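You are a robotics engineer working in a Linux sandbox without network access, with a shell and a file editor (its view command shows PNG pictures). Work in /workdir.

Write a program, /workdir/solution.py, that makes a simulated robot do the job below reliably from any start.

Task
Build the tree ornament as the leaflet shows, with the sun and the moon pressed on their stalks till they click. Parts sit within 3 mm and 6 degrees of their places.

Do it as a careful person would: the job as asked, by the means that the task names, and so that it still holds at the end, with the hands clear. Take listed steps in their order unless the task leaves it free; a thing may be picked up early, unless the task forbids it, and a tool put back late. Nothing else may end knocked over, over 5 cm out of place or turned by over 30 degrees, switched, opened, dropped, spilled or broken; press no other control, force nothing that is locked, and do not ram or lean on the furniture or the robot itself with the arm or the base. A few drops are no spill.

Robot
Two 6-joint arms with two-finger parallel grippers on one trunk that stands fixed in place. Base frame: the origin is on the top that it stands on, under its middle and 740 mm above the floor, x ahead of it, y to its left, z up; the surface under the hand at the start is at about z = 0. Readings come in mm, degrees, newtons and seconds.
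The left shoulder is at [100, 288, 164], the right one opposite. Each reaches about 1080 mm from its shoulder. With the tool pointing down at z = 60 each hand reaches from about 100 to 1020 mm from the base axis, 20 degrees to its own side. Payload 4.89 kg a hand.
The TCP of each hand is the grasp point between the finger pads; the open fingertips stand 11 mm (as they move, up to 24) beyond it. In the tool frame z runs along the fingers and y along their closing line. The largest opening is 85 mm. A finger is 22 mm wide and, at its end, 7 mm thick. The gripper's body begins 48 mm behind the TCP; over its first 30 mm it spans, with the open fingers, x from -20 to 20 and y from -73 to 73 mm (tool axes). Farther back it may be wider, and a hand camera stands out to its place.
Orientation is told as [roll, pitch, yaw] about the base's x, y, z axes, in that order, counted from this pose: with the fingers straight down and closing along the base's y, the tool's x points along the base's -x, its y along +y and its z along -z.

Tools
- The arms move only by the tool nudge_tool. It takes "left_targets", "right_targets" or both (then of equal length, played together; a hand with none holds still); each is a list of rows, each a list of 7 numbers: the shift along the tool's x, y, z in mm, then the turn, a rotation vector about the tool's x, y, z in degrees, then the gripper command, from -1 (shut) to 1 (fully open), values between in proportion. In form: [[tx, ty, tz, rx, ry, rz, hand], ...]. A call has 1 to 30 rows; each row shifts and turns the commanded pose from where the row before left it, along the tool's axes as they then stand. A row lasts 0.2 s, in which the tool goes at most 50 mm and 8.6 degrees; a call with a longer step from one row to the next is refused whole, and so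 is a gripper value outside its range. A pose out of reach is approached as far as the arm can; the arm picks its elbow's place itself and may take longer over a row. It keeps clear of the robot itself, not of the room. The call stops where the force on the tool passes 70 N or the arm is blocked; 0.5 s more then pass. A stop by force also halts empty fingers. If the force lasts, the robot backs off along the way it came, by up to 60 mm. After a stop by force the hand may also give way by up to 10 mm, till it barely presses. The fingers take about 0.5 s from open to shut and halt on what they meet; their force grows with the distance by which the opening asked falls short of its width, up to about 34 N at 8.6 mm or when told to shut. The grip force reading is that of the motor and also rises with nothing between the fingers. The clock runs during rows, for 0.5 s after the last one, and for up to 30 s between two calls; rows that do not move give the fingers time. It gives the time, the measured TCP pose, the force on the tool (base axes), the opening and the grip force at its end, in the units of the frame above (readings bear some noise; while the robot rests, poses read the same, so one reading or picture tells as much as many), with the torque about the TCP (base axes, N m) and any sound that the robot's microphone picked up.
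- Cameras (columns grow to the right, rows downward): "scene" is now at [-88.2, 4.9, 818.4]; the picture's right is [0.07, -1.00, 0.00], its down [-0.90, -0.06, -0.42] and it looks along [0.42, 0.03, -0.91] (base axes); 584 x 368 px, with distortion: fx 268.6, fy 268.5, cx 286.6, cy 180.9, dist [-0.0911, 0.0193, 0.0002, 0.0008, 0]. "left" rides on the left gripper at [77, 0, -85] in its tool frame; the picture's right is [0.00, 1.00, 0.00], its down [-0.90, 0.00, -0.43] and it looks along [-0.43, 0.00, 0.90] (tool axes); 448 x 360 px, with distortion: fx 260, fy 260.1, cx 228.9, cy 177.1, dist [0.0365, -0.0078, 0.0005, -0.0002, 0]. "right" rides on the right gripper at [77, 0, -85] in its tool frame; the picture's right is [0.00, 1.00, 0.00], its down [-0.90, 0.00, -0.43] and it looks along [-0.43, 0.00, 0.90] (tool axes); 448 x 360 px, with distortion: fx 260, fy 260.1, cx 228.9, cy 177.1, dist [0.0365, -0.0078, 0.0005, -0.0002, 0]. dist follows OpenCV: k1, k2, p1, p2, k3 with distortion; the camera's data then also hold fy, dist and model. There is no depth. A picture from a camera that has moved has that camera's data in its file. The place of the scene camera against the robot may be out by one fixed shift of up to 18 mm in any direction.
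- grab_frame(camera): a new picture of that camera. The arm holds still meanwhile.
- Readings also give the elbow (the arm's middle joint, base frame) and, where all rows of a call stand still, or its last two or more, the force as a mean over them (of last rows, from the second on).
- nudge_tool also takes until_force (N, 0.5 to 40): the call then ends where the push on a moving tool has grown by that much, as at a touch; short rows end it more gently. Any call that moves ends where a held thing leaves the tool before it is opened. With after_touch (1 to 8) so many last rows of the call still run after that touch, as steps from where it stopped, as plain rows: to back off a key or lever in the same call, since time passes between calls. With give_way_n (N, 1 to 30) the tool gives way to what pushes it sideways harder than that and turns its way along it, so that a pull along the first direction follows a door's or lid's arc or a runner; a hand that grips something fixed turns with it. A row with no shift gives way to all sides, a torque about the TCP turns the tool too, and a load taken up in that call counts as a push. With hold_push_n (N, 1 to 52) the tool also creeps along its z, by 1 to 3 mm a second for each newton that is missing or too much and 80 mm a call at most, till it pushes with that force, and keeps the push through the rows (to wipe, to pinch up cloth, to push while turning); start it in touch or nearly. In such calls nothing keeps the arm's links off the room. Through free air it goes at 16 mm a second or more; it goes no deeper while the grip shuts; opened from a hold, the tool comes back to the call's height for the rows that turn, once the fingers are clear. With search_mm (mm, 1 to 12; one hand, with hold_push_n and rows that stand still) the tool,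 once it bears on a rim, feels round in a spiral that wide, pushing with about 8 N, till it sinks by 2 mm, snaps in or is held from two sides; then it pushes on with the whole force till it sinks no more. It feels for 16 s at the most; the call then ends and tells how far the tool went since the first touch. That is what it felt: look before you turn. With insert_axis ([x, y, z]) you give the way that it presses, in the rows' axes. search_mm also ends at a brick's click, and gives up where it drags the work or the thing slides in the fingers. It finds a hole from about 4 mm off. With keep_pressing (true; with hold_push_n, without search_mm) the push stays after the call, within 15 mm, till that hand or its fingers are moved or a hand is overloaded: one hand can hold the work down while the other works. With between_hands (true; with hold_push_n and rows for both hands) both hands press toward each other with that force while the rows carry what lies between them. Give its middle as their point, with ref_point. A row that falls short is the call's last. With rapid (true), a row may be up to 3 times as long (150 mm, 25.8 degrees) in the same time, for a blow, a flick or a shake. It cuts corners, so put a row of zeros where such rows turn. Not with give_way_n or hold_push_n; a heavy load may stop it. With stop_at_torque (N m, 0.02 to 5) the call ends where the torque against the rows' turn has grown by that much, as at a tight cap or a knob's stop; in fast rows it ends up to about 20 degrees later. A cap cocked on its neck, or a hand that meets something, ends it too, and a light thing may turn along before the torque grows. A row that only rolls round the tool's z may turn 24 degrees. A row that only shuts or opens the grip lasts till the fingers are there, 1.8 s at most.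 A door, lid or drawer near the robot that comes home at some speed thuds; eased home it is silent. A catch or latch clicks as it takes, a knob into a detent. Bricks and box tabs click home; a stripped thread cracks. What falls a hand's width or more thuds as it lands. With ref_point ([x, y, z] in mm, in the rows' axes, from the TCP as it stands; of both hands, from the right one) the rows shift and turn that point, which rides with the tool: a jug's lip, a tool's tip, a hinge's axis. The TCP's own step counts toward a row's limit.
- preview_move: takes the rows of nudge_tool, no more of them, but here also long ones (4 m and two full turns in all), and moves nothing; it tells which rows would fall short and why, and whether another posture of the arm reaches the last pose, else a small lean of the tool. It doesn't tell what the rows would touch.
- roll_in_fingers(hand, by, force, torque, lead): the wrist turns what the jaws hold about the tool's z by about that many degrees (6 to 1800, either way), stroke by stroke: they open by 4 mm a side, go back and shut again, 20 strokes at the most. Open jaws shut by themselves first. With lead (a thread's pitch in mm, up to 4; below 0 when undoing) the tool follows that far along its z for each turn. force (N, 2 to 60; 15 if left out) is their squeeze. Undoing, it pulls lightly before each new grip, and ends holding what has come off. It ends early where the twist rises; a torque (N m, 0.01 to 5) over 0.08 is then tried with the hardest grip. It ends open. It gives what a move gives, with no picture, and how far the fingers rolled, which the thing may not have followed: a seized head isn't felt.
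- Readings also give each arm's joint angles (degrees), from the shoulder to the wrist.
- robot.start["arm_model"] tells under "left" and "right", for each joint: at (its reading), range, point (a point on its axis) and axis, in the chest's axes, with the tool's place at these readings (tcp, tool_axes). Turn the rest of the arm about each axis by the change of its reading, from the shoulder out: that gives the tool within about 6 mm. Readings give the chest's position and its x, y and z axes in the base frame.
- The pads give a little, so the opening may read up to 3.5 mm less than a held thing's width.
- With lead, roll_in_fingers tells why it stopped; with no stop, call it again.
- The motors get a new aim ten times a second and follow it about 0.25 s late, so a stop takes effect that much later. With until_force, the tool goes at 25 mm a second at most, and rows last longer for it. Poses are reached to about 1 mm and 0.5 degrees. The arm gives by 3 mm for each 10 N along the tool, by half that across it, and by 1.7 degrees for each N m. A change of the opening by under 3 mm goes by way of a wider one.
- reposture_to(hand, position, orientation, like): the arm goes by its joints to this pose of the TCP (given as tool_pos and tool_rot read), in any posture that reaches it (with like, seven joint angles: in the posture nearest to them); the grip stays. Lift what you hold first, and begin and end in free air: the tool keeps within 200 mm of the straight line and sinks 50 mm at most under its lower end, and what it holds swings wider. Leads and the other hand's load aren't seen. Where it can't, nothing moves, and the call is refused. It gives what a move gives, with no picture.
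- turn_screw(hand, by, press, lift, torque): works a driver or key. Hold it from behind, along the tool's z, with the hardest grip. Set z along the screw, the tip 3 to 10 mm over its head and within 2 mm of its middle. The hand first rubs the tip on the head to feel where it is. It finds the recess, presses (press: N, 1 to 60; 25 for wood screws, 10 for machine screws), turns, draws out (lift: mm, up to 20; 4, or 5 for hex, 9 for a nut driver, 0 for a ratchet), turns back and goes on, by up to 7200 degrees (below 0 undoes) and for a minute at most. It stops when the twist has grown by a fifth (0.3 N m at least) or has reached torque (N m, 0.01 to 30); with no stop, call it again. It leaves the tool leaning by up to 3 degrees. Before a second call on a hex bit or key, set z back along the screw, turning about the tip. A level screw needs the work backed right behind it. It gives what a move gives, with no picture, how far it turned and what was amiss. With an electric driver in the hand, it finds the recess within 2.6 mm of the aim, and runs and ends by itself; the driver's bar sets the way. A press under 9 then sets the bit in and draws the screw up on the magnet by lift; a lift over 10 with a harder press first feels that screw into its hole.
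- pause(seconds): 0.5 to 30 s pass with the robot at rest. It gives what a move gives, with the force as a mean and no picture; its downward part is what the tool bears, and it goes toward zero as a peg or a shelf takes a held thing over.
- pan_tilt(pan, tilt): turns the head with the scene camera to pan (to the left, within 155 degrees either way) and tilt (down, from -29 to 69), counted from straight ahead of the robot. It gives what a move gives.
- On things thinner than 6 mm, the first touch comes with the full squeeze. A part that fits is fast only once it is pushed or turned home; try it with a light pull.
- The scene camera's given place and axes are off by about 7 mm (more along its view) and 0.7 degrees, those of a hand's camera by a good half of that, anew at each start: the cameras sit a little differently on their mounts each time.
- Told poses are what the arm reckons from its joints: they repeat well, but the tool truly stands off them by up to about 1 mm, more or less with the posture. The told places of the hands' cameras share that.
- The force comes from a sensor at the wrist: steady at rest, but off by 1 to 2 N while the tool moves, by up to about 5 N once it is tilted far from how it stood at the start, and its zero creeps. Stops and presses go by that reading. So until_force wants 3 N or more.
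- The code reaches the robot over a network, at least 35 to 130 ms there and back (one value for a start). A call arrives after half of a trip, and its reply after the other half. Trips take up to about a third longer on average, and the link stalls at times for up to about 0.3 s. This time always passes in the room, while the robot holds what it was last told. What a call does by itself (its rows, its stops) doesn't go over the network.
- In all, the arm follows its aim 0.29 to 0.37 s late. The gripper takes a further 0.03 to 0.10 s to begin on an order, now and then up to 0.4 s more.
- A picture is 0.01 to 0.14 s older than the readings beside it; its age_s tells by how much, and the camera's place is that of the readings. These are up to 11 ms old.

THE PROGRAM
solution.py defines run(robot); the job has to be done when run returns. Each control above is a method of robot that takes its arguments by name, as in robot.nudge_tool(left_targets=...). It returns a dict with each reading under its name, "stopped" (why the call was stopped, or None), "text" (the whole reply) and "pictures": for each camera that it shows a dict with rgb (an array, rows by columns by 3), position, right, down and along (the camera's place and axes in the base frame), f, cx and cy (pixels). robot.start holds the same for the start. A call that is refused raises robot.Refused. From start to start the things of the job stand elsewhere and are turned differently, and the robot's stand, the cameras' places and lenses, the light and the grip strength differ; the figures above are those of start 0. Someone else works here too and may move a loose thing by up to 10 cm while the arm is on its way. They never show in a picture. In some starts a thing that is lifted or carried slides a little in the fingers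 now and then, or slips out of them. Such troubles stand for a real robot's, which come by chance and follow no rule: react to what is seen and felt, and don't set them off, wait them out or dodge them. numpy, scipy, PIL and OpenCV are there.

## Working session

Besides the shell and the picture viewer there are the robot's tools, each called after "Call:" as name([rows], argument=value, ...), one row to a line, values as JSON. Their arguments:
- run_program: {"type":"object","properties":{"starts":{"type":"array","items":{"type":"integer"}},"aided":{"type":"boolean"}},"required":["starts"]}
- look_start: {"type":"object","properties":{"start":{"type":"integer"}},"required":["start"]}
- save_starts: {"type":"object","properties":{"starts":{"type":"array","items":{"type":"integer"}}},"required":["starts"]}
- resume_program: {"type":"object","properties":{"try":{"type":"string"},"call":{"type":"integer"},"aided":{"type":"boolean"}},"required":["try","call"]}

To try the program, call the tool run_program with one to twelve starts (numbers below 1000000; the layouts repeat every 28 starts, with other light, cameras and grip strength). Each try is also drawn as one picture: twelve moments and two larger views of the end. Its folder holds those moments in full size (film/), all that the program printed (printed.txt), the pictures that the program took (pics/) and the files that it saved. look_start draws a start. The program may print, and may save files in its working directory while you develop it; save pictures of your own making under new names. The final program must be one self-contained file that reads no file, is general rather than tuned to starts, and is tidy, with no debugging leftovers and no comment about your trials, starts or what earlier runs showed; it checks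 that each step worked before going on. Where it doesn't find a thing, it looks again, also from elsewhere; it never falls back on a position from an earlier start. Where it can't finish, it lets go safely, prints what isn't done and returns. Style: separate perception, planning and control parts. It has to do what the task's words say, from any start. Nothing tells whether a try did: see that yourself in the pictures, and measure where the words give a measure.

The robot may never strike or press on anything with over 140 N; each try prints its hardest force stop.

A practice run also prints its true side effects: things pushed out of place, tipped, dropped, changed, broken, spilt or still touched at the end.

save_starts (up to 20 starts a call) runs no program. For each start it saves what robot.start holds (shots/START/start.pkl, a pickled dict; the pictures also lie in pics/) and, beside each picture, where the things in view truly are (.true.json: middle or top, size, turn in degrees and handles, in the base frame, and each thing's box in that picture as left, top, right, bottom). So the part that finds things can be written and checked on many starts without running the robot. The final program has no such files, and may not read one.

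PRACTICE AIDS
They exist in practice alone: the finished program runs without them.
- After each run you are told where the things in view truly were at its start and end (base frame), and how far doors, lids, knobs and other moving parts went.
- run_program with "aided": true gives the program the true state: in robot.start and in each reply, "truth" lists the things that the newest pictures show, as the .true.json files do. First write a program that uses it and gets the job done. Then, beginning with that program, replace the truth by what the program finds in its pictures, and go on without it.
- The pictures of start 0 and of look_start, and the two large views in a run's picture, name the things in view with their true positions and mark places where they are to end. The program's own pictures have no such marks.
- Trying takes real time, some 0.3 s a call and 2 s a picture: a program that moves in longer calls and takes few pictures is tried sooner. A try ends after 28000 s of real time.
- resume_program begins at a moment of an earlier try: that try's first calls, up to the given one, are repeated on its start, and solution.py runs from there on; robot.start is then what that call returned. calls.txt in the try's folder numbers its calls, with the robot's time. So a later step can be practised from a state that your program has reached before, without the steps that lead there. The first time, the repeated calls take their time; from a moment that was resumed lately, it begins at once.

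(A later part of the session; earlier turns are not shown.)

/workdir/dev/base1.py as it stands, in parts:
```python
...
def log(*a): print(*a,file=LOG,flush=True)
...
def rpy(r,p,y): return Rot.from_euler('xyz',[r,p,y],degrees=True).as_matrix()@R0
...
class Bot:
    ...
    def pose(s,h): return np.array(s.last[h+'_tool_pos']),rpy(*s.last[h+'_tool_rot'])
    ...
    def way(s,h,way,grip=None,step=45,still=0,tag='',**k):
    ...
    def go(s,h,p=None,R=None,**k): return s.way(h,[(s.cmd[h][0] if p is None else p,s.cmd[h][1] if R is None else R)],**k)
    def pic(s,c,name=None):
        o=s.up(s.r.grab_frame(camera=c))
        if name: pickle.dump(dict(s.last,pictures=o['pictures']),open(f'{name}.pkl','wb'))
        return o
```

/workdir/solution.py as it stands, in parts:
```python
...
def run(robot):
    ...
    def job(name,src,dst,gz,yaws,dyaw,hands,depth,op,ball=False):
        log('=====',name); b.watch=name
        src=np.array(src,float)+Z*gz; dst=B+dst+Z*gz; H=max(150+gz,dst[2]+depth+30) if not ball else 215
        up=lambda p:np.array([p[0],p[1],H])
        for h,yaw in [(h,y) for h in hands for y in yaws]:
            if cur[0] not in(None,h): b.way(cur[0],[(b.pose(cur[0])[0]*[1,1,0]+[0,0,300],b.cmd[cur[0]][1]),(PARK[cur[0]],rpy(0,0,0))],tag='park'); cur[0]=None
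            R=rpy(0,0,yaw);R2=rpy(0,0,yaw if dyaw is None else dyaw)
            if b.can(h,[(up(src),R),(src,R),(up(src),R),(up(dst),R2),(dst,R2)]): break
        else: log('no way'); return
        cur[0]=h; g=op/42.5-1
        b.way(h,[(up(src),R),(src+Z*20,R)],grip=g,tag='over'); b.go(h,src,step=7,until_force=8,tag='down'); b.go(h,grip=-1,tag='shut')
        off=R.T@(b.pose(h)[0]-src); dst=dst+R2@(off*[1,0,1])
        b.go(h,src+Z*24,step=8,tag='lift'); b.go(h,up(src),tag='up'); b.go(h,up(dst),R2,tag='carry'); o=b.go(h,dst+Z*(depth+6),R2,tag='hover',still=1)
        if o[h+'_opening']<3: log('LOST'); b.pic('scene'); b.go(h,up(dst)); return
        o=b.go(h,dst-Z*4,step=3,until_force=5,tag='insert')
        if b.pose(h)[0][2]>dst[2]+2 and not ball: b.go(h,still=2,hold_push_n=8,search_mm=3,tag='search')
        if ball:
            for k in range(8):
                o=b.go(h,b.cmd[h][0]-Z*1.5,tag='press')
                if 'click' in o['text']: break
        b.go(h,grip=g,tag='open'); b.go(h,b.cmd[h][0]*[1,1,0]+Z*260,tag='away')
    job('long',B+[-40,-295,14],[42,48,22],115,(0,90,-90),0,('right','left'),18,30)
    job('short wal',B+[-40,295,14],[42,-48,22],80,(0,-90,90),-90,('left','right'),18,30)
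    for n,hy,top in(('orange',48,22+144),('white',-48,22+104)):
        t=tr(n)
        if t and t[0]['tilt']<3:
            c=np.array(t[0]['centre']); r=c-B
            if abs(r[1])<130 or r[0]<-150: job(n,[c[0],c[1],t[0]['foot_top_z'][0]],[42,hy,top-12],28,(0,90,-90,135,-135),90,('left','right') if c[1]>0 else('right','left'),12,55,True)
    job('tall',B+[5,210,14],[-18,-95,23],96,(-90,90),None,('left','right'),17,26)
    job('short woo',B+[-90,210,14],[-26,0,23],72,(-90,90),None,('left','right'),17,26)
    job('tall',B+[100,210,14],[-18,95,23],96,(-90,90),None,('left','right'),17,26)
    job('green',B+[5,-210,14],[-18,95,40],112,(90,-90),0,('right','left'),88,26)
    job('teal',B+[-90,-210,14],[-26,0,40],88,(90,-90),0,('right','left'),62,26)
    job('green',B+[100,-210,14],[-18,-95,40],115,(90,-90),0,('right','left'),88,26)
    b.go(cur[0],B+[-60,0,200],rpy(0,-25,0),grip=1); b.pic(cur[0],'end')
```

Call:
run_program(starts=[6,18], aided=true)

```text
start 6: the program ran to its end; ended at 316 s after 141 calls; force stops 0; side effects: none; picture: runs/006_start6/film.png
truly, at the start (base frame, mm): tall wooden tree half middle [385.0, 180.0, 66.0], turned -90.0 degrees; green resin tree half middle [385.0, -240.0, 72.0], turned -90.0 degrees; short wooden tree half middle [195.0, 180.0, 53.0], turned -90.0 degrees; teal resin tree half middle [195.0, -240.0, 54.0], turned -90.0 degrees; tall wooden tree half middle [290.0, 180.0, 66.0], turned -90.0 degrees; green resin tree half middle [290.0, -240.0, 72.0], turned -90.0 degrees; long walnut stalk middle [245.0, -325.0, 86.0], turned -90.0 degrees; short walnut stalk middle [245.0, 265.0, 66.0], turned -90.0 degrees; orange sun ball middle [83.0, 77.0, 17.0], turned 95.0 degrees; white moon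 ball middle [404.0, 87.0, 27.0], turned 18.0 degrees; ornament leaflet middle [554.0, -65.0, 133.0], turned -87.0 degrees; red t-shirt middle [568.0, 377.0, 31.0], its own corners (two of the hem, then the upper outer ends) [[645.0, 384.0, 1.0], [573.0, 374.0, 1.0], [517.0, 478.0, 1.0], [622.0, 302.0, 1.0]], the middle of its top edge [483.0, 401.0, 5.0], 20% lying open; blue ornament base middle [287.0, -30.0, 28.0], turned -90.0 degrees; ornament parts board middle [285.0, -30.0, 15.0], turned -90.0 degrees
truly, at the end (base frame, mm): tall wooden tree half middle [267.0, 65.0, 77.0], turned -90.0 degrees; green resin tree half middle [268.0, -125.0, 98.0], turned 180.0 degrees; short wooden tree half middle [260.0, -30.0, 64.0], turned -90.0 degrees; teal resin tree half middle [260.0, -30.0, 80.0], turned -180.0 degrees; tall wooden tree half middle [268.0, -125.0, 77.0], turned -90.0 degrees; green resin tree half middle [267.0, 65.0, 98.0], turned -180.0 degrees; long walnut stalk middle [327.0, 18.0, 97.0], turned -71.0 degrees; short walnut stalk middle [327.0, -78.0, 77.0], turned -169.0 degrees; orange sun ball middle [327.0, 18.0, 178.0], turned -166.0 degrees; white moon ball middle [327.0, -78.0, 133.0], turned 107.0 degrees; blue ornament base middle [287.0, -30.0, 28.0], turned -90.0 degrees; ornament parts board middle [285.0, -30.0, 15.0], turned -90.0 degrees; ornament leaflet middle [554.0, -65.0, 133.0], turned -87.0 degrees; red t-shirt middle [568.0, 377.0, 31.0], its own corners (two of the hem, then the upper outer ends) [[645.0, 384.0, 1.0], [573.0, 374.0, 1.0], [517.0, 478.0, 1.0], [622.0, 302.0, 1.0]], the middle of its top edge [483.0, 401.0, 5.0], 20% lying open

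start 18: the program ran to its end; ended at 258 s after 123 calls; force stops 1, the hardest at 70 N; side effects: none; picture: runs/006_start18/film.png
truly, at the start (base frame, mm): tall wooden tree half middle [385.0, 230.0, 66.0], turned -90.0 degrees; green resin tree half middle [385.0, -190.0, 72.0], turned -90.0 degrees; short wooden tree half middle [195.0, 230.0, 53.0], turned -90.0 degrees; teal resin tree half middle [195.0, -190.0, 54.0], turned -90.0 degrees; tall wooden tree half middle [290.0, 230.0, 66.0], turned -90.0 degrees; green resin tree half middle [290.0, -190.0, 72.0], turned -90.0 degrees; long walnut stalk middle [245.0, -275.0, 86.0], turned -90.0 degrees; short walnut stalk middle [245.0, 315.0, 66.0], turned -90.0 degrees; orange sun ball middle [402.0, 59.0, 31.0], turned -60.0 degrees; white moon ball middle [101.0, 189.0, 13.0], turned -38.0 degrees; ornament leaflet middle [563.0, 54.0, 133.0], turned -85.0 degrees; red t-shirt middle [568.0, 427.0, 31.0], its own corners (two of the hem, then the upper outer ends) [[645.0, 434.0, 1.0], [573.0, 424.0, 1.0], [517.0, 528.0, 1.0], [622.0, 352.0, 1.0]], the middle of its top edge [483.0, 451.0, 5.0], 20% lying open; blue ornament base middle [287.0, 20.0, 28.0], turned -90.0 degrees; ornament parts board middle [285.0, 20.0, 15.0], turned -90.0 degrees
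truly, at the end (base frame, mm): tall wooden tree half middle [268.0, 115.0, 77.0], turned -90.0 degrees; green resin tree half middle [268.0, -75.0, 98.0], turned 180.0 degrees; short wooden tree half middle [259.0, 20.0, 64.0], turned -90.0 degrees; teal resin tree half middle [259.0, 20.0, 80.0], turned -180.0 degrees; tall wooden tree half middle [268.0, -75.0, 77.0], turned -90.0 degrees; green resin tree half middle [268.0, 115.0, 98.0], turned 180.0 degrees; long walnut stalk middle [327.0, 68.0, 97.0], turned -83.0 degrees; short walnut stalk middle [327.0, -28.0, 77.0], turned -80.0 degrees; orange sun ball middle [402.0, 59.0, 31.0], turned -60.0 degrees; white moon ball middle [101.0, 189.0, 13.0], turned -38.0 degrees; blue ornament base middle [287.0, 20.0, 28.0], turned -90.0 degrees; ornament parts board middle [285.0, 20.0, 15.0], turned -90.0 degrees; ornament leaflet middle [563.0, 54.0, 133.0], turned -85.0 degrees; red t-shirt middle [568.0, 427.0, 31.0], its own corners (two of the hem, then the upper outer ends) [[645.0, 434.0, 1.0], [573.0, 424.0, 1.0], [517.0, 528.0, 1.0], [622.0, 352.0, 1.0]], the middle of its top edge [483.0, 451.0, 5.0], 20% lying open
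```

```bash
cd /workdir; cat > dev/short.sh <<'E'
sed -e 's/the commanded pose now lies on the row.s line, as far along as the tool got/CMD=LINE/; s/the commanded pose is now the measured one/CMD=MEAS/; s/the force on the tool changed by as much as was asked/TOUCH/; s/stopped in row \([0-9]*\) ([a-z]* hand):/stop@\1/; s/\.0\([],]\)/\1/g; s/, /,/g'
E
grep -v -E " (over|away|park|open|down|up|carry|lift) |every row" runs/006_start6/log.txt | sh dev/short.sh | cut -c1-260; echo; grep -E -A7 "= (orange|white|short wal)" runs/006_start18/log.txt | sh dev/short.sh | cut -c1-230
```

```text
1  l 2.1 [380.2,479.6,329.3] [-0.1,-0.2,0] F [0.4,0.1,-0.1] op 85.2 0.0 
2  r 4.9 [379.3,-479,329.5] [0.2,-0.2,0.1] F [-0.2,1.1,0.3] op 85.2 0.0 
[('orange sun ball',[83,77,17],0),('white moon ball',[404,87,27],0)]
===== long
6 shut r 10.3 [244.5,-324.6,129.2] [0,0,0.1] F [-0.7,0,0.6] op 12.1 21.5 T[245,-325,86] y-90.0 t0 rel[-0.5 -0.4 43.2]
10 hover r 18.8 [326.2,18.6,161.4] [0.1,0,0.1] F [-0.5,0.2,1] op 12.1 22.4 T[327,18,118] y-90.0 t0 rel[-0.8 -0.7 43.4]
11 insert r 21.4 [326,18.8,140.2] [0.1,-0.1,0.1] F [-0.4,-0.1,1.4] op 12.1 21.9 T[327,19,97] y-90.0 t0 rel[-0.9  0.1 43.2] stop@10 TOUCH; CMD=LINE
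12 search r 38.7 [328.6,19.2,137.7] [-0.1,0.2,-0.5] F [-1.9,-0.3,9.1] op 11.6 22.0 T[328,19,97] y-78.0 t1 rel[ 0.5 -0.1 40.7] the right tool went since the first touch: [2.4,0.4,-2.3]
===== short wal
18 shut l 50.5 [245.2,265.6,93.7] [0,0,0] F [0.5,0.5,0.1] op 12.1 21.5 T[245,266,66] y-90.0 t0 rel[ 0.2  0.4 27.7]
22 hover l 57.8 [326.5,-77.4,125.2] [-0.1,-0.1,-90.1] F [-0.1,0.6,0.1] op 12.1 21.9 T[327,-77,97] y180.0 t0 rel[ 0.5  0.5 28.2]
23 insert l 60.3 [327,-77.8,104.9] [-0.1,-0.2,-90.1] F [0.7,0.4,0.9] op 12.1 21.5 T[327,-78,77] y180.0 t0 rel[-0.1  0.  27.9] stop@10 TOUCH; CMD=LINE
24 search l 77.6 [326.6,-76.1,101.7] [0.1,-0.3,-89.7] F [2.1,-1.8,8.1] op 11.6 21.5 T[327,-76,77] y-167.0 t2 rel[ 0.2  0.4 24.7] the left tool went since the first touch: [-0.6,1.7,-3.1]
===== orange
29 shut l 88.0 [82.9,76.2,27.4] [-0.2,0,0.1] F [0,0.9,0.3] op 37.2 22.4 T[83,76,17] y96.0 t0 rel[-0.1 -0.2 10.4]
33 hover l 95.0 [328.1,16.9,199.6] [0.1,0.3,90.1] F [0.1,0.3,0.1] op 37.2 21.6 T[328,17,190] y-174.0 t0 rel[-0.2  0.1  9.6]
34 insert l 97.0 [327.8,17,187.4] [0.1,0.3,90.1] F [-0.1,1,1.4] op 37.2 22.2 T[328,17,178] y-174.0 t1 rel[-0.  -0.2  9.4] heard: snap stop@7 TOUCH; CMD=LINE
35 press l 98.0 [327.9,17,187.4] [0.1,0.3,90.1] F [-0.4,1,3.3] op 37.2 21.9 T[328,17,178] y-174.0 t1 rel[-0.  -0.1  9.4]
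36 press l 98.9 [327.3,16.9,187.2] [0,0.3,90.1] F [-0.1,1.5,7.5] op 37.2 21.9 T[327,17,177] y-174.0 t0 rel[-0.2  0.3 10.2]
37 press l 99.9 [327.8,16.5,187.2] [0,0.3,90.1] F [-0.5,1.8,10.4] op 37.2 21.9 T[328,17,177] y-174.0 t1 rel[-0.6 -0.2 10.2]
38 press l 100.8 [327.6,17.2,186.5] [-0.1,0.4,90.1] F [0,1.2,11.8] op 36.7 21.7 T[328,17,177] y-173.0 t0 rel[ 0.1 -0.4  9.5]
39 press l 101.8 [327.8,16.7,185] [-0.1,0.4,90.1] F [0.2,0.8,11.5] op 36.7 21.8 T[328,17,177] y-171.0 t1 rel[-0.4 -0.2  8. ]
40 press l 102.7 [328.2,16.7,183] [0,0.4,90.1] F [0.4,0.7,10.1] op 36.4 20.5 T[328,17,177] y-168.0 t1 rel[-0.3  0.2  6. ]
41 press l 103.7 [328,16.4,182.8] [-0.1,0.4,90.1] F [0.1,0.3,13.6] op 36.4 19.8 T[328,16,177] y-168.0 t1 rel[0.4 0.  5.8]
42 press l 104.7 [327.9,16.7,182.1] [-0.1,0.5,90.1] F [0.6,0.7,14.4] op 36.0 20.6 T[328,17,177] y-167.0 t1 rel[-0.3 -0.1  5.1]
===== white
47 shut l 114.3 [403.9,87,42] [-0.1,0.1,-0.2] F [-0.4,0.9,0.5] op 27.5 21.8 T[404,87,27] y18.0 t0 rel[-0.1  0.  15. ]
51 hover l 121.6 [326.8,-77.7,159.2] [0,0.1,89.8] F [-0.1,0.8,-0.2] op 27.5 22.1 T[327,-78,144] y108.0 t0 rel[ 0.3 -0.2 15.2]
52 insert l 123.5 [327,-78.3,148.2] [-0.1,0.2,89.8] F [0.4,0.3,1.8] op 27.5 22.0 T[327,-78,133] y108.0 t0 rel[-0.4  0.  15.2] heard: snap stop@7 TOUCH; CMD=LINE
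53 press l 124.5 [327,-78.3,148.1] [-0.1,0.1,89.8] F [-0.1,0.6,3.3] op 27.5 21.9 T[327,-78,133] y108.0 t0 rel[-0.3  0.  15.1]
54 press l 125.4 [327,-78.1,148] [-0.1,0.1,89.8] F [-0.8,0.5,7.2] op 27.5 21.8 T[327,-78,133] y108.0 t0 rel[-0.1  0.  15. ]
55 press l 126.4 [327.3,-78.5,147.9] [-0.1,0.2,89.8] F [-0.6,0.7,9.6] op 27.5 21.9 T[327,-78,133] y108.0 t0 rel[-0.6  0.3 14.9]
56 press l 127.3 [327.7,-78.6,147.3] [-0.2,0.3,89.8] F [0.1,0.3,11.9] op 27.5 22.2 T[328,-78,133] y108.0 t1 rel[-0.7 -0.2 14.3]
57 press l 128.3 [327.3,-78.6,146.5] [-0.2,0.2,89.9] F [0,0.7,12.7] op 27.5 21.8 T[327,-78,133] y108.0 t0 rel[-0.6  0.3 13.5]
58 press l 129.2 [327.3,-78.4,144.8] [-0.2,0.3,89.8] F [0.6,1.1,12.9] op 27.5 22.3 T[327,-78,133] y108.0 t0 rel[-0.5  0.3 11.8]
59 press l 130.2 [327.4,-78.4,143.2] [-0.2,0.3,89.8] F [0.1,0.4,12.8] op 27.5 22.5 T[327,-78,133] y107.0 t0 rel[-0.5  0.4 10.2]
60 press l 131.2 [327.5,-78.2,141.4] [-0.2,0.3,89.8] F [0.3,0.7,12.7] op 27.5 21.7 T[328,-78,133] y107.0 t0 rel[-0.2 -0.5  8.4]
===== tall
65 shut l 143.1 [290.2,179.7,108.3] [0,-0.2,-90] F [0.5,0.2,0.6] op 6.0 21.3 T[290,180,66] y-90.0 t0 rel[ 0.4 -0.2 42.3]
69 hover l 149.5 [267.1,-125.3,139.3] [0.1,-0.3,-90.1] F [0.1,0.7,-0.4] op 6.0 21.1 T[267,-125,97] y-90.0 t0 rel[ 0.5 -0.2 42.3]
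70 insert l 152.0 [267.2,-125.7,119.6] [0.1,-0.3,-90] F [0.2,0.8,0.6] op 6.0 21.2 T[267,-125,77] y-90.0 t0 rel[ 0.9 -0.3 42.6] stop@10 TOUCH; CMD=LINE
71 search l 169.3 [266.2,-127.6,117.1] [0.5,-0.1,-90.8] F [1.9,1,6.4] op 6.0 20.9 T[267,-126,77] y-91.0 t1 rel[ 1.7  0.4 40.1] the left tool went since the first touch: [-0.9,-1.7,-2.5]
===== short woo
76 shut l 178.1 [195.1,179.8,85.7] [-0.4,-0.1,-88.9] F [0.2,0.4,0] op 6.0 21.0 T[195,180,53] y-89.0 t0 rel[ 0.3  0.1 32.7]
80 hover l 184.2 [258.4,-31.3,117.6] [0,-0.1,-90.3] F [0.1,0.1,0.6] op 6.0 20.6 T[258,-31,85] y-90.0 t0 rel[ 0.4 -0.4 32.6]
81 insert l 185.8 [258.6,-30.9,109.2] [0.1,0,-90.3] F [0.3,0.6,0.1] op 6.0 21.3 T[259,-31,77] y-90.0 t0 rel[-0.1  0.3 32.2] stop@5 TOUCH; CMD=LINE
82 search l 188.8 [259.2,-30.6,96.4] [-0.5,-0.2,-90.3] F [-0.2,0,1.3] op 6.0 21.7 T[259,-30,64] y-90.0 t1 rel[ 0.7  0.1 32.4] the left tool went since the first touch: [0.6,0.2,-12.8] stop@3 it sank and bears again,or is held from two sides; CMD=MEAS
===== tall
87 shut l 196.9 [384.8,180.1,110.7] [0.1,-0.1,-89.8] F [-0.1,0.2,0.3] op 6.0 21.1 T[385,180,66] y-90.0 t0 rel[-0.   0.1 44.7]
91 hover l 202.7 [266.5,65.2,142.9] [0.1,-0.1,-89.8] F [-0.5,-0.2,0] op 6.0 21.2 T[266,65,98] y-90.0 t0 rel[-0.1 -0.6 44.9]
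92 insert l 205.2 [267,64.9,121.8] [0.1,-0.1,-89.8] F [0.4,0.8,0.5] op 6.0 21.3 T[267,65,77] y-90.0 t0 rel[ 0.2 -0.1 44.8] stop@9 TOUCH; CMD=LINE
93 search l 222.5 [267,66.2,119.5] [0.2,-0.3,-89.3] F [-0.5,-2.4,9.6] op 6.0 21.1 T[267,66,77] y-89.0 t1 rel[ 0.  -0.2 42.5] the left tool went since the first touch: [0.1,1.6,-2.1]
===== green
99 shut r 235.2 [289.9,-239.4,126.2] [0.1,-0.3,90.1] F [0.2,0.3,1] op 6.0 21.2 T[290,-240,72] y-90.0 t0 rel[ 0.9 -0.2 54.2]
103 hover r 242.0 [266.8,65.3,246.9] [0.1,-0.1,0] F [-0.6,0.8,0.5] op 6.0 20.9 T[267,65,192] y180.0 t0 rel[-0.1 -0.4 54.9]
104 insert r 248.8 [267,65.7,156.3] [0.1,-0.1,0] F [-1,0.5,0.8] op 6.0 20.8 T[267,65,102] y180.0 t0 rel[ 0.1 -0.8 54.3]
105 insert r 250.0 [267.1,65.7,152.8] [0,-0.1,0] F [0,0.2,1.8] op 6.0 21.5 T[267,65,98] y180.0 t0 rel[ 0.2 -0.7 54.8] stop@3 TOUCH; CMD=LINE
===== teal
110 shut r 258.9 [195.3,-240.1,101.7] [0.2,0,90.2] F [-0.7,0.6,1.7] op 6.0 21.1 T[195,-240,54] y-90.0 t0 rel[-0.1  0.1 47.7]
114 hover r 265.7 [259.1,-30.4,194.8] [0.2,0.2,0.1] F [-0.7,1.2,0.2] op 6.0 21.1 T[260,-30,147] y-180.0 t0 rel[-1.1  0.2 47.8]
115 insert r 271.0 [259.4,-29.8,131.7] [0.2,0.2,0.1] F [-0.3,0.8,1.7] op 6.0 21.2 T[260,-30,80] y-180.0 t1 rel[-0.8 -0.4 51.7] stop@24 TOUCH; CMD=LINE
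116 search r 288.4 [261.3,-28.2,130.1] [0.1,0.6,0.2] F [-3.8,-0.7,8.5] op 6.0 20.9 T[261,-29,80] y-180.0 t2 rel[-0.2 -0.9 50.1] the right tool went since the first touch: [1.8,1.2,-1.8]
===== green
121 shut r 297.6 [384.9,-240.3,127.4] [-0.5,0.1,89.8] F [-0.5,0.1,0.7] op 6.0 22.1 T[385,-240,72] y-90.0 t0 rel[-0.4  0.4 55.4]
125 hover r 304.5 [265.6,-124.8,244.4] [0.2,-0.4,-0.2] F [-0.5,0.2,0.2] op 6.0 21.1 T[267,-125,189] y180.0 t1 rel[-1.  -0.4 55.4]
126 insert r 311.2 [266.3,-125.1,154.4] [0,-0.5,-0.2] F [-1.5,0.3,1.3] op 6.0 21.1 T[268,-125,99] y180.0 t0 rel[-1.2  0.1 55.4]
127 insert r 312.5 [266.5,-124.5,153.4] [0.1,-0.7,-0.2] F [-0.9,0.8,1.5] op 6.0 21.8 T[268,-125,98] y180.0 t0 rel[-0.8 -0.6 55.4] stop@3 TOUCH; CMD=LINE
130  r 316.4 [224.5,-30.7,200.4] [0,-24.8,-0.1] F [-0.4,-0.8,-0.5] op 84.8 0.1 T[268,-125,98] y180.0 t0 rel[  3.3 -94.2 111.3]

===== short wal
15 park r 43.3 [387.2,-479.9,325.1] [0.6,-0.2,0.8] F [0.7,0.8,-0.1] op 30.4 0.2 
preview left 0.97 left hand would fall short: row 2 (row 2: the arm would meet the robot's body; short by 26.0 mm and 0.0 degree
preview left 0.27 every row is in reach
16 over l 47.1 [245.3,314.9,114.8] [-0.1,-0.2,-90.2] F [-0.1,-0.5,0] op 30.4 0.0 
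17 down l 48.6 [245.2,314.6,94.3] [0,-0.1,-90.1] F [0,-0.1,0.5] op 30.4 0.0 
18 shut l 49.8 [245.3,314.5,94.5] [0,-0.1,-90.1] F [0.2,-0.1,0.9] op 12.0 39.0 
19 lift l 51.1 [245,314.7,118.2] [-0.1,-0.2,-90.1] F [0,-0.2,-0.4] op 12.0 38.8 
--
===== orange
preview left 0.25 every row is in reach
27 over l 83.5 [401.9,60.2,80.6] [-0.1,0.6,1.3] F [-0.3,0,3.5] op 55.6 0.1 T[402,59,31] y-60.0 t0 rel[-0.6 -1.1 49.6] stops so far: 1,the hardest at 70 N stop@15 the force on the tool passed its limit at 70 N (the readings are fro
28 down l 84.6 [401.8,60.1,80.4] [0,0.7,1.3] F [-0.2,-0.2,2.2] op 55.6 0.0 T[402,59,31] y-60.0 t0 rel[-0.8 -1.1 49.4] stops so far: 1,the hardest at 70 N stop@2 TOUCH; CMD=LINE
29 shut l 85.9 [401.4,59.9,80.8] [0,0.5,1.3] F [-0.3,0.3,3.8] op 0.0 27.1 T[402,59,31] y-60.0 t0 rel[-1.  -0.9 49.8] stops so far: 1,the hardest at 70 N
30 lift l 87.0 [402.5,58.1,77] [0.2,3.1,1.3] F [-0.4,-0.2,28.3] op 0.0 28.1 T[402,59,31] y-60.0 t0 rel[-2.   0.8 46. ] stops so far: 1,the hardest at 70 N
31 up l 88.6 [394.5,59.9,203.8] [-0.1,0,1.3] F [0.1,-0.2,-0.2] op 0.0 28.5 T[402,59,31] y-60.0 t0 rel[ -7.5  -0.8 172.8] stops so far: 1,the hardest at 70 N
32 carry l 91.7 [327.2,67.2,214.1] [-0.1,0.1,90] F [0.7,0.2,0] op 0.0 28.0 T[402,59,31] y-60.0 t0 rel[  7.9 -74.5 183.2] stops so far: 1,the hardest at 70 N
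--
===== white
preview left 0.35 left hand would fall short: row 2 (row 2: the arm would meet the robot's body; short by 18.0 mm and 0.0 degree
preview left 0.32 left hand would fall short: row 2 (row 2: the arm would meet the robot's body; short by 18.0 mm and 0.0 degree
preview left 0.48 left hand would fall short: row 3 (row 3: the arm would meet the robot's body; short by 18.0 mm and 0.0 degree
preview left 0.32 left hand would fall short: row 1,2,3 (row 1: joint 6 at its end (1 is at the shoulder); short by 15.0 mm an
preview left 0.68 left hand would fall short: row 1,2,3,4 (row 1: joint 6 at its end (1 is at the shoulder); short by 164.0 m
36 park l 97.5 [381.2,480,329.4] [-0.2,0.1,-0.1] F [0.2,-0.6,-0.1] op 0.0 28.1 T[101,189,13] y-38.0 t0 rel[ 279.1 -290.4  317.9] stops so far: 1,the hardest at 70 N
preview right 1.0 right hand would fall short: row 1,2,3,4 (row 1: the arm would meet the other arm; short by 51.0 mm and 0.0
```

```bash
cd /workdir; sed -i -e 's/\[42,48,22\]/[42,48,25]/; s/\[42,-48,22\]/[42,-48,25]/; s/,23\],/,25],/; s/22+144/169/; s/22+104/129/; s/top-12/top-9/; s/(0,90,-90,135,-135),90/((90,-90) if r[0]>0 else (0,90,-90,45,-45)),90/; s/range(8)/range(0)/; s/step=3,until_force=5/step=5,until_force=6/' solution.py; grep -n "job(" solution.py | cut -c1-200
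```

```text
63:    def job(name,src,dst,gz,yaws,dyaw,hands,depth,op,ball=False):
84:    job('long',B+[-40,-295,14],[42,48,25],115,(0,90,-90),0,('right','left'),18,30)
85:    job('short wal',B+[-40,295,14],[42,-48,25],80,(0,-90,90),-90,('left','right'),18,30)
90:            if abs(r[1])<130 or r[0]<-150: job(n,[c[0],c[1],t[0]['foot_top_z'][0]],[42,hy,top-9],28,((90,-90) if r[0]>0 else (0,90,-90,45,-45)),90,('left','right') if c[1]>0 else('right','left'),12
91:    job('tall',B+[5,210,14],[-18,-95,25],96,(-90,90),None,('left','right'),17,26)
92:    job('short woo',B+[-90,210,14],[-26,0,25],72,(-90,90),None,('left','right'),17,26)
93:    job('tall',B+[100,210,14],[-18,95,25],96,(-90,90),None,('left','right'),17,26)
94:    job('green',B+[5,-210,14],[-18,95,40],112,(90,-90),0,('right','left'),88,26)
95:    job('teal',B+[-90,-210,14],[-26,0,40],88,(90,-90),0,('right','left'),62,26)
96:    job('green',B+[100,-210,14],[-18,-95,40],115,(90,-90),0,('right','left'),88,26)
```

Call:
run_program(starts=[1,7,8,10,11,12], aided=true)

```text
start 1: the program ran to its end; ended at 198 s after 109 calls; force stops 0; side effects: none; picture: runs/007_start1/film.png
truly, at the start (base frame, mm): tall wooden tree half middle [385.0, 230.0, 66.0], turned -90.0 degrees; green resin tree half middle [385.0, -190.0, 72.0], turned -90.0 degrees; short wooden tree half middle [195.0, 230.0, 53.0], turned -90.0 degrees; teal resin tree half middle [195.0, -190.0, 54.0], turned -90.0 degrees; tall wooden tree half middle [290.0, 230.0, 66.0], turned -90.0 degrees; green resin tree half middle [290.0, -190.0, 72.0], turned -90.0 degrees; long walnut stalk middle [245.0, -275.0, 86.0], turned -90.0 degrees; short walnut stalk middle [245.0, 315.0, 66.0], turned -90.0 degrees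; orange sun ball middle [414.0, 145.0, 31.0], turned 101.0 degrees; white moon ball middle [323.0, 207.0, 27.0], turned -167.0 degrees; ornament leaflet middle [566.0, 47.0, 133.0], turned -89.0 degrees; red t-shirt middle [568.0, 427.0, 31.0], its own corners (two of the hem, then the upper outer ends) [[645.0, 434.0, 1.0], [573.0, 424.0, 1.0], [517.0, 528.0, 1.0], [622.0, 352.0, 1.0]], the middle of its top edge [483.0, 451.0, 5.0], 20% lying open; blue ornament base middle [287.0, 20.0, 28.0], turned -90.0 degrees; ornament parts board middle [285.0, 20.0, 15.0], turned -90.0 degrees
truly, at the end (base frame, mm): tall wooden tree half middle [267.0, 115.0, 77.0], turned -90.0 degrees; green resin tree half middle [266.0, -76.0, 98.0], turned 180.0 degrees; short wooden tree half middle [259.0, 20.0, 64.0], turned -90.0 degrees; teal resin tree half middle [260.0, 20.0, 80.0], turned -180.0 degrees; tall wooden tree half middle [266.0, -75.0, 77.0], turned -90.0 degrees; green resin tree half middle [268.0, 115.0, 98.0], turned -180.0 degrees; long walnut stalk middle [327.0, 68.0, 97.0], turned -90.0 degrees; short walnut stalk middle [327.0, -28.0, 77.0], turned 90.0 degrees; orange sun ball middle [327.0, 68.0, 178.0], turned 101.0 degrees; white moon ball middle [323.0, 207.0, 27.0], turned -167.0 degrees; blue ornament base middle [287.0, 20.0, 28.0], turned -90.0 degrees; ornament parts board middle [285.0, 20.0, 15.0], turned -90.0 degrees; ornament leaflet middle [566.0, 47.0, 133.0], turned -89.0 degrees; red t-shirt middle [568.0, 427.0, 31.0], its own corners (two of the hem, then the upper outer ends) [[645.0, 434.0, 1.0], [573.0, 424.0, 1.0], [517.0, 528.0, 1.0], [622.0, 352.0, 1.0]], the middle of its top edge [483.0, 451.0, 5.0], 20% lying open

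start 7: the program crashed; ended at 5 s after 3 calls; force stops 0; side effects: none; picture: runs/007_start7/film.png
truly, at the start (base frame, mm): tall wooden tree half middle [385.0, 130.0, 66.0], turned -90.0 degrees; green resin tree half middle [385.0, -290.0, 72.0], turned -90.0 degrees; short wooden tree half middle [195.0, 130.0, 53.0], turned -90.0 degrees; teal resin tree half middle [195.0, -290.0, 54.0], turned -90.0 degrees; tall wooden tree half middle [290.0, 130.0, 66.0], turned -90.0 degrees; green resin tree half middle [290.0, -290.0, 72.0], turned -90.0 degrees; long walnut stalk middle [245.0, -375.0, 86.0], turned -90.0 degrees; short walnut stalk middle [245.0, 215.0, 66.0], turned -90.0 degrees; orange sun ball middle [358.0, 222.0, 31.0], turned -69.0 degrees; white moon ball middle [340.0, -456.0, 13.0], turned -134.0 degrees; ornament leaflet middle [552.0, -77.0, 133.0], turned -89.0 degrees; red t-shirt middle [568.0, 327.0, 31.0], its own corners (two of the hem, then the upper outer ends) [[645.0, 334.0, 1.0], [573.0, 324.0, 1.0], [517.0, 428.0, 1.0], [622.0, 252.0, 1.0]], the middle of its top edge [483.0, 351.0, 5.0], 20% lying open
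truly, at the end (base frame, mm): tall wooden tree half middle [385.0, 130.0, 66.0], turned -90.0 degrees; green resin tree half middle [385.0, -290.0, 72.0], turned -90.0 degrees; short wooden tree half middle [195.0, 130.0, 53.0], turned -90.0 degrees; tall wooden tree half middle [290.0, 130.0, 66.0], turned -90.0 degrees; green resin tree half middle [290.0, -290.0, 72.0], turned -90.0 degrees; long walnut stalk middle [245.0, -375.0, 86.0], turned -90.0 degrees; short walnut stalk middle [245.0, 215.0, 66.0], turned -90.0 degrees; orange sun ball middle [358.0, 222.0, 31.0], turned -69.0 degrees; white moon ball middle [340.0, -456.0, 13.0], turned -134.0 degrees; red t-shirt middle [568.0, 327.0, 31.0], its own corners (two of the hem, then the upper outer ends) [[645.0, 334.0, 1.0], [573.0, 324.0, 1.0], [517.0, 428.0, 1.0], [622.0, 252.0, 1.0]], the middle of its top edge [483.0, 351.0, 5.0], 20% lying open
Traceback (most recent call last):
  File "solution.py", line 60, in run
    B=np.array(tr('teal')[0]['centre'])*[1,1,0]+[90,210,0]
               ~~~~~~~~~~^^^
IndexError: list index out of range

start 8: the program ran to its end; ended at 178 s after 96 calls; force stops 0; side effects: none; picture: runs/007_start8/film.png
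truly, at the start (base frame, mm): tall wooden tree half middle [385.0, 180.0, 66.0], turned -90.0 degrees; green resin tree half middle [385.0, -240.0, 72.0], turned -90.0 degrees; short wooden tree half middle [195.0, 180.0, 53.0], turned -90.0 degrees; teal resin tree half middle [195.0, -240.0, 54.0], turned -90.0 degrees; tall wooden tree half middle [290.0, 180.0, 66.0], turned -90.0 degrees; green resin tree half middle [290.0, -240.0, 72.0], turned -90.0 degrees; long walnut stalk middle [245.0, -325.0, 86.0], turned -90.0 degrees; short walnut stalk middle [245.0, 265.0, 66.0], turned -90.0 degrees; white moon ball middle [338.0, -212.0, 27.0], turned -103.0 degrees; ornament leaflet middle [559.0, -64.0, 133.0], turned -90.0 degrees; red t-shirt middle [568.0, 377.0, 31.0], its own corners (two of the hem, then the upper outer ends) [[645.0, 384.0, 1.0], [573.0, 374.0, 1.0], [517.0, 478.0, 1.0], [622.0, 302.0, 1.0]], the middle of its top edge [483.0, 401.0, 5.0], 20% lying open; blue ornament base middle [287.0, -30.0, 28.0], turned -90.0 degrees; ornament parts board middle [285.0, -30.0, 15.0], turned -90.0 degrees
truly, at the end (base frame, mm): tall wooden tree half middle [267.0, 65.0, 77.0], turned -90.0 degrees; green resin tree half middle [268.0, -125.0, 98.0], turned -180.0 degrees; short wooden tree half middle [259.0, -30.0, 64.0], turned -90.0 degrees; teal resin tree half middle [259.0, -30.0, 80.0], turned 180.0 degrees; tall wooden tree half middle [267.0, -125.0, 77.0], turned -90.0 degrees; green resin tree half middle [267.0, 65.0, 98.0], turned -180.0 degrees; long walnut stalk middle [327.0, 18.0, 97.0], turned -62.0 degrees; short walnut stalk middle [327.0, -78.0, 77.0], turned 180.0 degrees; white moon ball middle [338.0, -212.0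, 27.0], turned -103.0 degrees; blue ornament base middle [287.0, -30.0, 28.0], turned -90.0 degrees; ornament parts board middle [285.0, -30.0, 15.0], turned -90.0 degrees; ornament leaflet middle [559.0, -64.0, 133.0], turned -90.0 degrees; red t-shirt middle [568.0, 377.0, 31.0], its own corners (two of the hem, then the upper outer ends) [[645.0, 384.0, 1.0], [573.0, 374.0, 1.0], [517.0, 478.0, 1.0], [622.0, 302.0, 1.0]], the middle of its top edge [483.0, 401.0, 5.0], 20% lying open

start 10: the program ran to its end; ended at 216 s after 111 calls; force stops 0; side effects: none; picture: runs/007_start10/film.png
truly, at the start (base frame, mm): tall wooden tree half middle [435.0, 130.0, 66.0], turned -90.0 degrees; green resin tree half middle [435.0, -290.0, 72.0], turned -90.0 degrees; short wooden tree half middle [245.0, 130.0, 53.0], turned -90.0 degrees; teal resin tree half middle [245.0, -290.0, 54.0], turned -90.0 degrees; tall wooden tree half middle [340.0, 130.0, 66.0], turned -90.0 degrees; green resin tree half middle [340.0, -290.0, 72.0], turned -90.0 degrees; long walnut stalk middle [295.0, -375.0, 86.0], turned -90.0 degrees; short walnut stalk middle [295.0, 215.0, 66.0], turned -90.0 degrees; orange sun ball middle [466.0, -101.0, 31.0], turned -63.0 degrees; white moon ball middle [545.0, -319.0, 13.0], turned -84.0 degrees; red t-shirt middle [617.0, 327.0, 31.0], its own corners (two of the hem, then the upper outer ends) [[695.0, 334.0, 1.0], [623.0, 324.0, 1.0], [567.0, 428.0, 1.0], [671.0, 252.0, 1.0]], the middle of its top edge [533.0, 351.0, 5.0], 20% lying open; ornament leaflet middle [604.0, -80.0, 133.0], turned -91.0 degrees; blue ornament base middle [337.0, -80.0, 28.0], turned -90.0 degrees; ornament parts board middle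 [335.0, -80.0, 15.0], turned -90.0 degrees
truly, at the end (base frame, mm): tall wooden tree half middle [316.0, 15.0, 77.0], turned -90.0 degrees; green resin tree half middle [317.0, -175.0, 98.0], turned 180.0 degrees; short wooden tree half middle [308.0, -80.0, 64.0], turned -90.0 degrees; teal resin tree half middle [308.0, -80.0, 80.0], turned 180.0 degrees; tall wooden tree half middle [317.0, -175.0, 77.0], turned -90.0 degrees; green resin tree half middle [316.0, 15.0, 98.0], turned 180.0 degrees; long walnut stalk middle [377.0, -32.0, 97.0], turned -90.0 degrees; short walnut stalk middle [377.0, -128.0, 77.0], turned -166.0 degrees; orange sun ball middle [377.0, -32.0, 178.0], turned -63.0 degrees; white moon ball middle [545.0, -319.0, 13.0], turned -84.0 degrees; blue ornament base middle [337.0, -80.0, 28.0], turned -90.0 degrees; ornament parts board middle [335.0, -80.0, 15.0], turned -90.0 degrees; ornament leaflet middle [604.0, -80.0, 133.0], turned -91.0 degrees; red t-shirt middle [617.0, 327.0, 31.0], its own corners (two of the hem, then the upper outer ends) [[695.0, 334.0, 1.0], [623.0, 324.0, 1.0], [567.0, 428.0, 1.0], [671.0, 252.0, 1.0]], the middle of its top edge [533.0, 351.0, 5.0], 20% lying open

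start 11: the program ran to its end; ended at 169 s after 109 calls; force stops 0; side effects: none; picture: runs/007_start11/film.png
truly, at the start (base frame, mm): tall wooden tree half middle [435.0, 180.0, 66.0], turned -90.0 degrees; green resin tree half middle [435.0, -240.0, 72.0], turned -90.0 degrees; short wooden tree half middle [245.0, 180.0, 53.0], turned -90.0 degrees; teal resin tree half middle [245.0, -240.0, 54.0], turned -90.0 degrees; tall wooden tree half middle [340.0, 180.0, 66.0], turned -90.0 degrees; green resin tree half middle [340.0, -240.0, 72.0], turned -90.0 degrees; long walnut stalk middle [295.0, -325.0, 86.0], turned -90.0 degrees; short walnut stalk middle [295.0, 265.0, 66.0], turned -90.0 degrees; orange sun ball middle [162.0, 189.0, 17.0], turned -126.0 degrees; white moon ball middle [196.0, -270.0, 27.0], turned 79.0 degrees; ornament leaflet middle [608.0, -62.0, 133.0], turned -92.0 degrees; red t-shirt middle [618.0, 377.0, 31.0], its own corners (two of the hem, then the upper outer ends) [[695.0, 384.0, 1.0], [623.0, 374.0, 1.0], [567.0, 478.0, 1.0], [672.0, 302.0, 1.0]], the middle of its top edge [533.0, 401.0, 5.0], 20% lying open; blue ornament base middle [337.0, -30.0, 28.0], turned -90.0 degrees; ornament parts board middle [335.0, -30.0, 15.0], turned -90.0 degrees
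truly, at the end (base frame, mm): tall wooden tree half middle [318.0, 65.0, 77.0], turned -90.0 degrees; green resin tree half middle [318.0, -125.0, 98.0], turned -180.0 degrees; short wooden tree half middle [310.0, -30.0, 64.0], turned -90.0 degrees; teal resin tree half middle [310.0, -30.0, 80.0], turned 180.0 degrees; tall wooden tree half middle [318.0, -125.0, 77.0], turned -90.0 degrees; green resin tree half middle [318.0, 65.0, 98.0], turned -180.0 degrees; long walnut stalk middle [377.0, 18.0, 97.0], turned -90.0 degrees; short walnut stalk middle [377.0, -78.0, 77.0], turned 180.0 degrees; orange sun ball middle [377.0, 18.0, 178.0], turned -37.0 degrees; white moon ball middle [196.0, -270.0, 27.0], turned 79.0 degrees; blue ornament base middle [337.0, -30.0, 28.0], turned -90.0 degrees; ornament parts board middle [335.0, -30.0, 15.0], turned -90.0 degrees; ornament leaflet middle [608.0, -62.0, 133.0], turned -92.0 degrees; red t-shirt middle [618.0, 377.0, 31.0], its own corners (two of the hem, then the upper outer ends) [[695.0, 384.0, 1.0], [623.0, 374.0, 1.0], [567.0, 478.0, 1.0], [672.0, 302.0, 1.0]], the middle of its top edge [533.0, 401.0, 5.0], 20% lying open

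start 12: the program ran to its end; ended at 233 s after 111 calls; force stops 0; side effects: none; picture: runs/007_start12/film.png
truly, at the start (base frame, mm): tall wooden tree half middle [385.0, 180.0, 66.0], turned -90.0 degrees; green resin tree half middle [385.0, -240.0, 72.0], turned -90.0 degrees; short wooden tree half middle [195.0, 180.0, 53.0], turned -90.0 degrees; teal resin tree half middle [195.0, -240.0, 54.0], turned -90.0 degrees; tall wooden tree half middle [290.0, 180.0, 66.0], turned -90.0 degrees; green resin tree half middle [290.0, -240.0, 72.0], turned -90.0 degrees; long walnut stalk middle [245.0, -325.0, 86.0], turned -90.0 degrees; short walnut stalk middle [245.0, 265.0, 66.0], turned -90.0 degrees; white moon ball middle [392.0, -40.0, 27.0], turned -171.0 degrees; ornament leaflet middle [559.0, -70.0, 133.0], turned -92.0 degrees; red t-shirt middle [568.0, 377.0, 31.0], its own corners (two of the hem, then the upper outer ends) [[645.0, 384.0, 1.0], [573.0, 374.0, 1.0], [517.0, 478.0, 1.0], [622.0, 302.0, 1.0]], the middle of its top edge [483.0, 401.0, 5.0], 20% lying open; blue ornament base middle [287.0, -30.0, 28.0], turned -90.0 degrees; ornament parts board middle [285.0, -30.0, 15.0], turned -90.0 degrees
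truly, at the end (base frame, mm): tall wooden tree half middle [267.0, 65.0, 77.0], turned -90.0 degrees; green resin tree half middle [268.0, -125.0, 98.0], turned -180.0 degrees; short wooden tree half middle [260.0, -30.0, 64.0], turned -90.0 degrees; teal resin tree half middle [260.0, -30.0, 80.0], turned 180.0 degrees; tall wooden tree half middle [267.0, -125.0, 77.0], turned -90.0 degrees; green resin tree half middle [267.0, 65.0, 98.0], turned 180.0 degrees; long walnut stalk middle [327.0, 18.0, 97.0], turned -87.0 degrees; short walnut stalk middle [327.0, -78.0, 77.0], turned -172.0 degrees; white moon ball middle [327.0, -78.0, 133.0], turned -169.0 degrees; blue ornament base middle [287.0, -30.0, 28.0], turned -90.0 degrees; ornament parts board middle [285.0, -30.0, 15.0], turned -90.0 degrees; ornament leaflet middle [559.0, -70.0, 133.0], turned -92.0 degrees; red t-shirt middle [568.0, 377.0, 31.0], its own corners (two of the hem, then the upper outer ends) [[645.0, 384.0, 1.0], [573.0, 374.0, 1.0], [517.0, 478.0, 1.0], [622.0, 302.0, 1.0]], the middle of its top edge [483.0, 401.0, 5.0], 20% lying open
```

```bash
cd /workdir; python3 - <<'E' | sh dev/short.sh | cut -c1-250
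import glob,re,numpy as np
for f in sorted(glob.glob('runs/00[67]_*/log.txt')):
    print(f); prev=None
    for l in open(f):
        if l.startswith('====='): prev=None; nm=l[6:].strip()
        m=re.search(r'rel\[(.*?)\]',l)
        if not m: continue
        tag=l.split()[1]; r=np.array(m[1].split(),float)
        if tag in('lift','up','carry','hover','insert') and prev is not None and np.linalg.norm(r-prev)>2: print('  SLIP',nm,(r-prev).round(1),l.strip())
        elif '007' in f and (tag=='search' or 'heard' in l): print('   ',nm,tag,l.split()[3],l[l.index('rel['):].strip()[:130])
        prev=r
E
```

```text
runs/006_start18/log.txt
  SLIP orange [-1.   1.7 -3.8] 30 lift l 87.0 [402.5,58.1,77] [0.2,3.1,1.3] F [-0.4,-0.2,28.3] op 0.0 28.1 T[402,59,31] y-60.0 t0 rel[-2.   0.8 46. ] stops so far: 1,the hardest at 70 N
  SLIP orange [ -5.5  -1.6 126.8] 31 up l 88.6 [394.5,59.9,203.8] [-0.1,0,1.3] F [0.1,-0.2,-0.2] op 0.0 28.5 T[402,59,31] y-60.0 t0 rel[ -7.5  -0.8 172.8] stops so far: 1,the hardest at 70 N
  SLIP orange [ 15.4 -73.7  10.4] 32 carry l 91.7 [327.2,67.2,214.1] [-0.1,0.1,90] F [0.7,0.2,0] op 0.0 28.0 T[402,59,31] y-60.0 t0 rel[  7.9 -74.5 183.2] stops so far: 1,the hardest at 70 N
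  SLIP orange [ 0.  -0.2 24. ] 33 hover l 92.8 [326.9,67.3,238.1] [-0.1,0.1,90] F [0.1,-0.1,-0.5] op 0.0 27.6 T[402,59,31] y-60.0 t0 rel[  7.9 -74.7 207.2] stops so far: 1,the hardest at 70 N
runs/006_start6/log.txt
  SLIP teal [ 0.3 -0.6  3.9] 115 insert r 271.0 [259.4,-29.8,131.7] [0.2,0.2,0.1] F [-0.3,0.8,1.7] op 6.0 21.2 T[260,-30,80] y-180.0 t1 rel[-0.8 -0.4 51.7] stop@24 TOUCH; CMD=LINE
runs/007_start1/log.txt
    orange insert 61.6 rel[ 0.6 -0.7 11. ] heard: snap stop@5 TOUCH; the commanded
    tall search 129.8 rel[-0.8  0.4 44.2] the left tool went since the first touch: [0.8,-1.6,-0.2]
runs/007_start10/log.txt
    short wal search 56.5 rel[ 1.1 -0.  25.1] the left tool went since the first touch: [0.7,-2.5,-2.5]
    orange insert 76.8 rel[ 0.9  0.5 11.8] heard: snap stop@5 TOUCH; the commande
    tall search 114.0 rel[-0.8 -0.1 41.3] the left tool went since the first touch: [-1.9,1.1,-1.7]
    short woo search 136.1 rel[-0.3  0.2 32.7] the left tool went since the first touch: [-1,2.2,-15] stop@3 it sank and bears a
runs/007_start11/log.txt
    orange insert 57.2 rel[-2.4  0.8 10.1] heard: snap stop@5 TOUCH; the commanded
  SLIP teal [-0.5  2.   0.3] 81 carry r 140.3 [309.8,-29.5,236.8] [0.1,-0.1,0.1] F [0.7,-0.3,-0.2] op 6.0 36.3 T[310,-28,190] y-180.0 t1 rel[-0.1  1.4 46.8]
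runs/007_start12/log.txt
    long search 37.9 rel[ 0.7  0.3 42.5] the right tool went since the first touch: [1.5,-2,-0.6]
    short wal search 76.2 rel[-0.2 -0.  26.8] the left tool went since the first touch: [-0.5,-1.3,-0.6]
    white insert 96.5 rel[-1.6  0.1 27.8] heard: snap stop@5 TOUCH; the commande
    green search 189.9 rel[ 0.2 -0.1 53.3] the right tool went since the first touch: [0.5,-2.3,0.2]
runs/007_start7/log.txt
runs/007_start8/log.txt
  SLIP tall [0.7 0.6 4.3] 51 hover l 89.5 [266.1,66.1,143.8] [0,0,-90] F [-0.7,0,0] op 6.0 40.9 T[266,66,95] y-90.0 t0 rel[-0.1 -0.1 48.8]
    tall search 108.7 rel[-0.5 -0.5 48.3] the left tool went since the first touch: [0.7,-1.4,-0.2]
```

```bash
cd /workdir; cat dev/base1.py - > solution.py <<'E'
Z=np.array([0,0,1.])
PARK={'left':[380,480,330],'right':[380,-480,330]}
CAM=np.array([77,0,-85.]);AL=np.array([-0.4293,0,0.9031])
def run(robot):
    b=Bot(robot); B=np.array([285,-30,0.])
    def look(h,t,d,R,name): b.go(h,np.array(t)-R@(CAM+d*AL),R,still=2); b.pic(h,name)
    for h in PARK: b.go(h,PARK[h],rpy(0,0,0))
    for h,s in(('right',1),('left',-1)):
        for yaw,pit,d in ((-60,0,230),(0,-15,210),(90,0,230)):
            if yaw==-60: b.go(h,B+[0,0,260],rpy(0,0,0))
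            look(h,B+[0,0,40],d,rpy(0,pit,yaw*s),f'cal_{h[0]}_{yaw}')
        b.go(h,B+[0,0,300])
        if h=='right':
            look(h,B+[100,-210,90],170,rpy(0,-30,0),'green'); look(h,B+[-90,-210,60],170,rpy(0,-12,0),'teal')
            b.go(h,[300,-200,330],rpy(0,0,60))
            look(h,[0,0,130],380,rpy(0,-35,130),'mast1')
            b.go(h,[300,-100,350],rpy(0,0,130));look(h,[0,0,200],400,rpy(0,-45,180),'mast2');b.go(h,[350,-200,350],rpy(0,0,90))
        b.go(h,PARK[h],rpy(0,0,0))
    h='left'; W=np.array([380,20,330.])
    look('right',W+Z*60,260,rpy(0,-64.6,90),'x')
    for yaw,op in((0,85),(-90,85),(-90,50),(-90,20),(-90,0)):
        b.go(h,W,rpy(0,0,yaw),grip=op/42.5-1,still=3); b.pic('right',f'grip_{yaw}_{op}'); b.pic(h,f'own_{yaw}_{op}')
    b.go(h,W+[0,150,0])
    look('right',W,175,rpy(0,-64.6,90),'x')
    for name,p,yaw in(('tall',B+[5,210,125],-90),('short',B+[-90,210,102],-90),('sun',np.array([83,77,28.]),0),('moon',np.array([404,87,42.]),0)):
        R=rpy(0,0,yaw); b.way(h,[(p*[1,1,0]+Z*280,R),(p+Z*20,R)],grip=0.3); b.go(h,p,step=8); b.go(h,grip=-1); b.pic(h,name+'_own'); b.go(h,p+Z*24,step=8); b.go(h,p*[1,1,0]+Z*300)
        b.go(h,W+[0,120,30],rpy(0,0,0))
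        if yaw:
            b.go(h,W+Z*45,still=2); b.pic('right',name+'_face')
        else:
            for a in(-70,-45):
                b.go(h,W+Z*-10,rpy(a,0,0),still=2); b.pic('right',name+f'_face{a}')
        b.go(h,W+[0,120,30],rpy(0,0,0))
        b.way(h,[(p*[1,1,0]+Z*280,R),(p+Z*24,R)]); b.go(h,p,step=4,until_force=6)
        if b.pose(h)[0][2]>p[2]+6: b.go(h,still=2,hold_push_n=8,search_mm=3,tag='search')
        b.go(h,grip=.3); b.go(h,p*[1,1,0]+Z*280)
    b.go(h,[400,265,250],rpy(0,0,-170),grip=1);look(h,[245,265,100],150,rpy(0,-40,-179),'pin')
E
```

```text
(no output)
```

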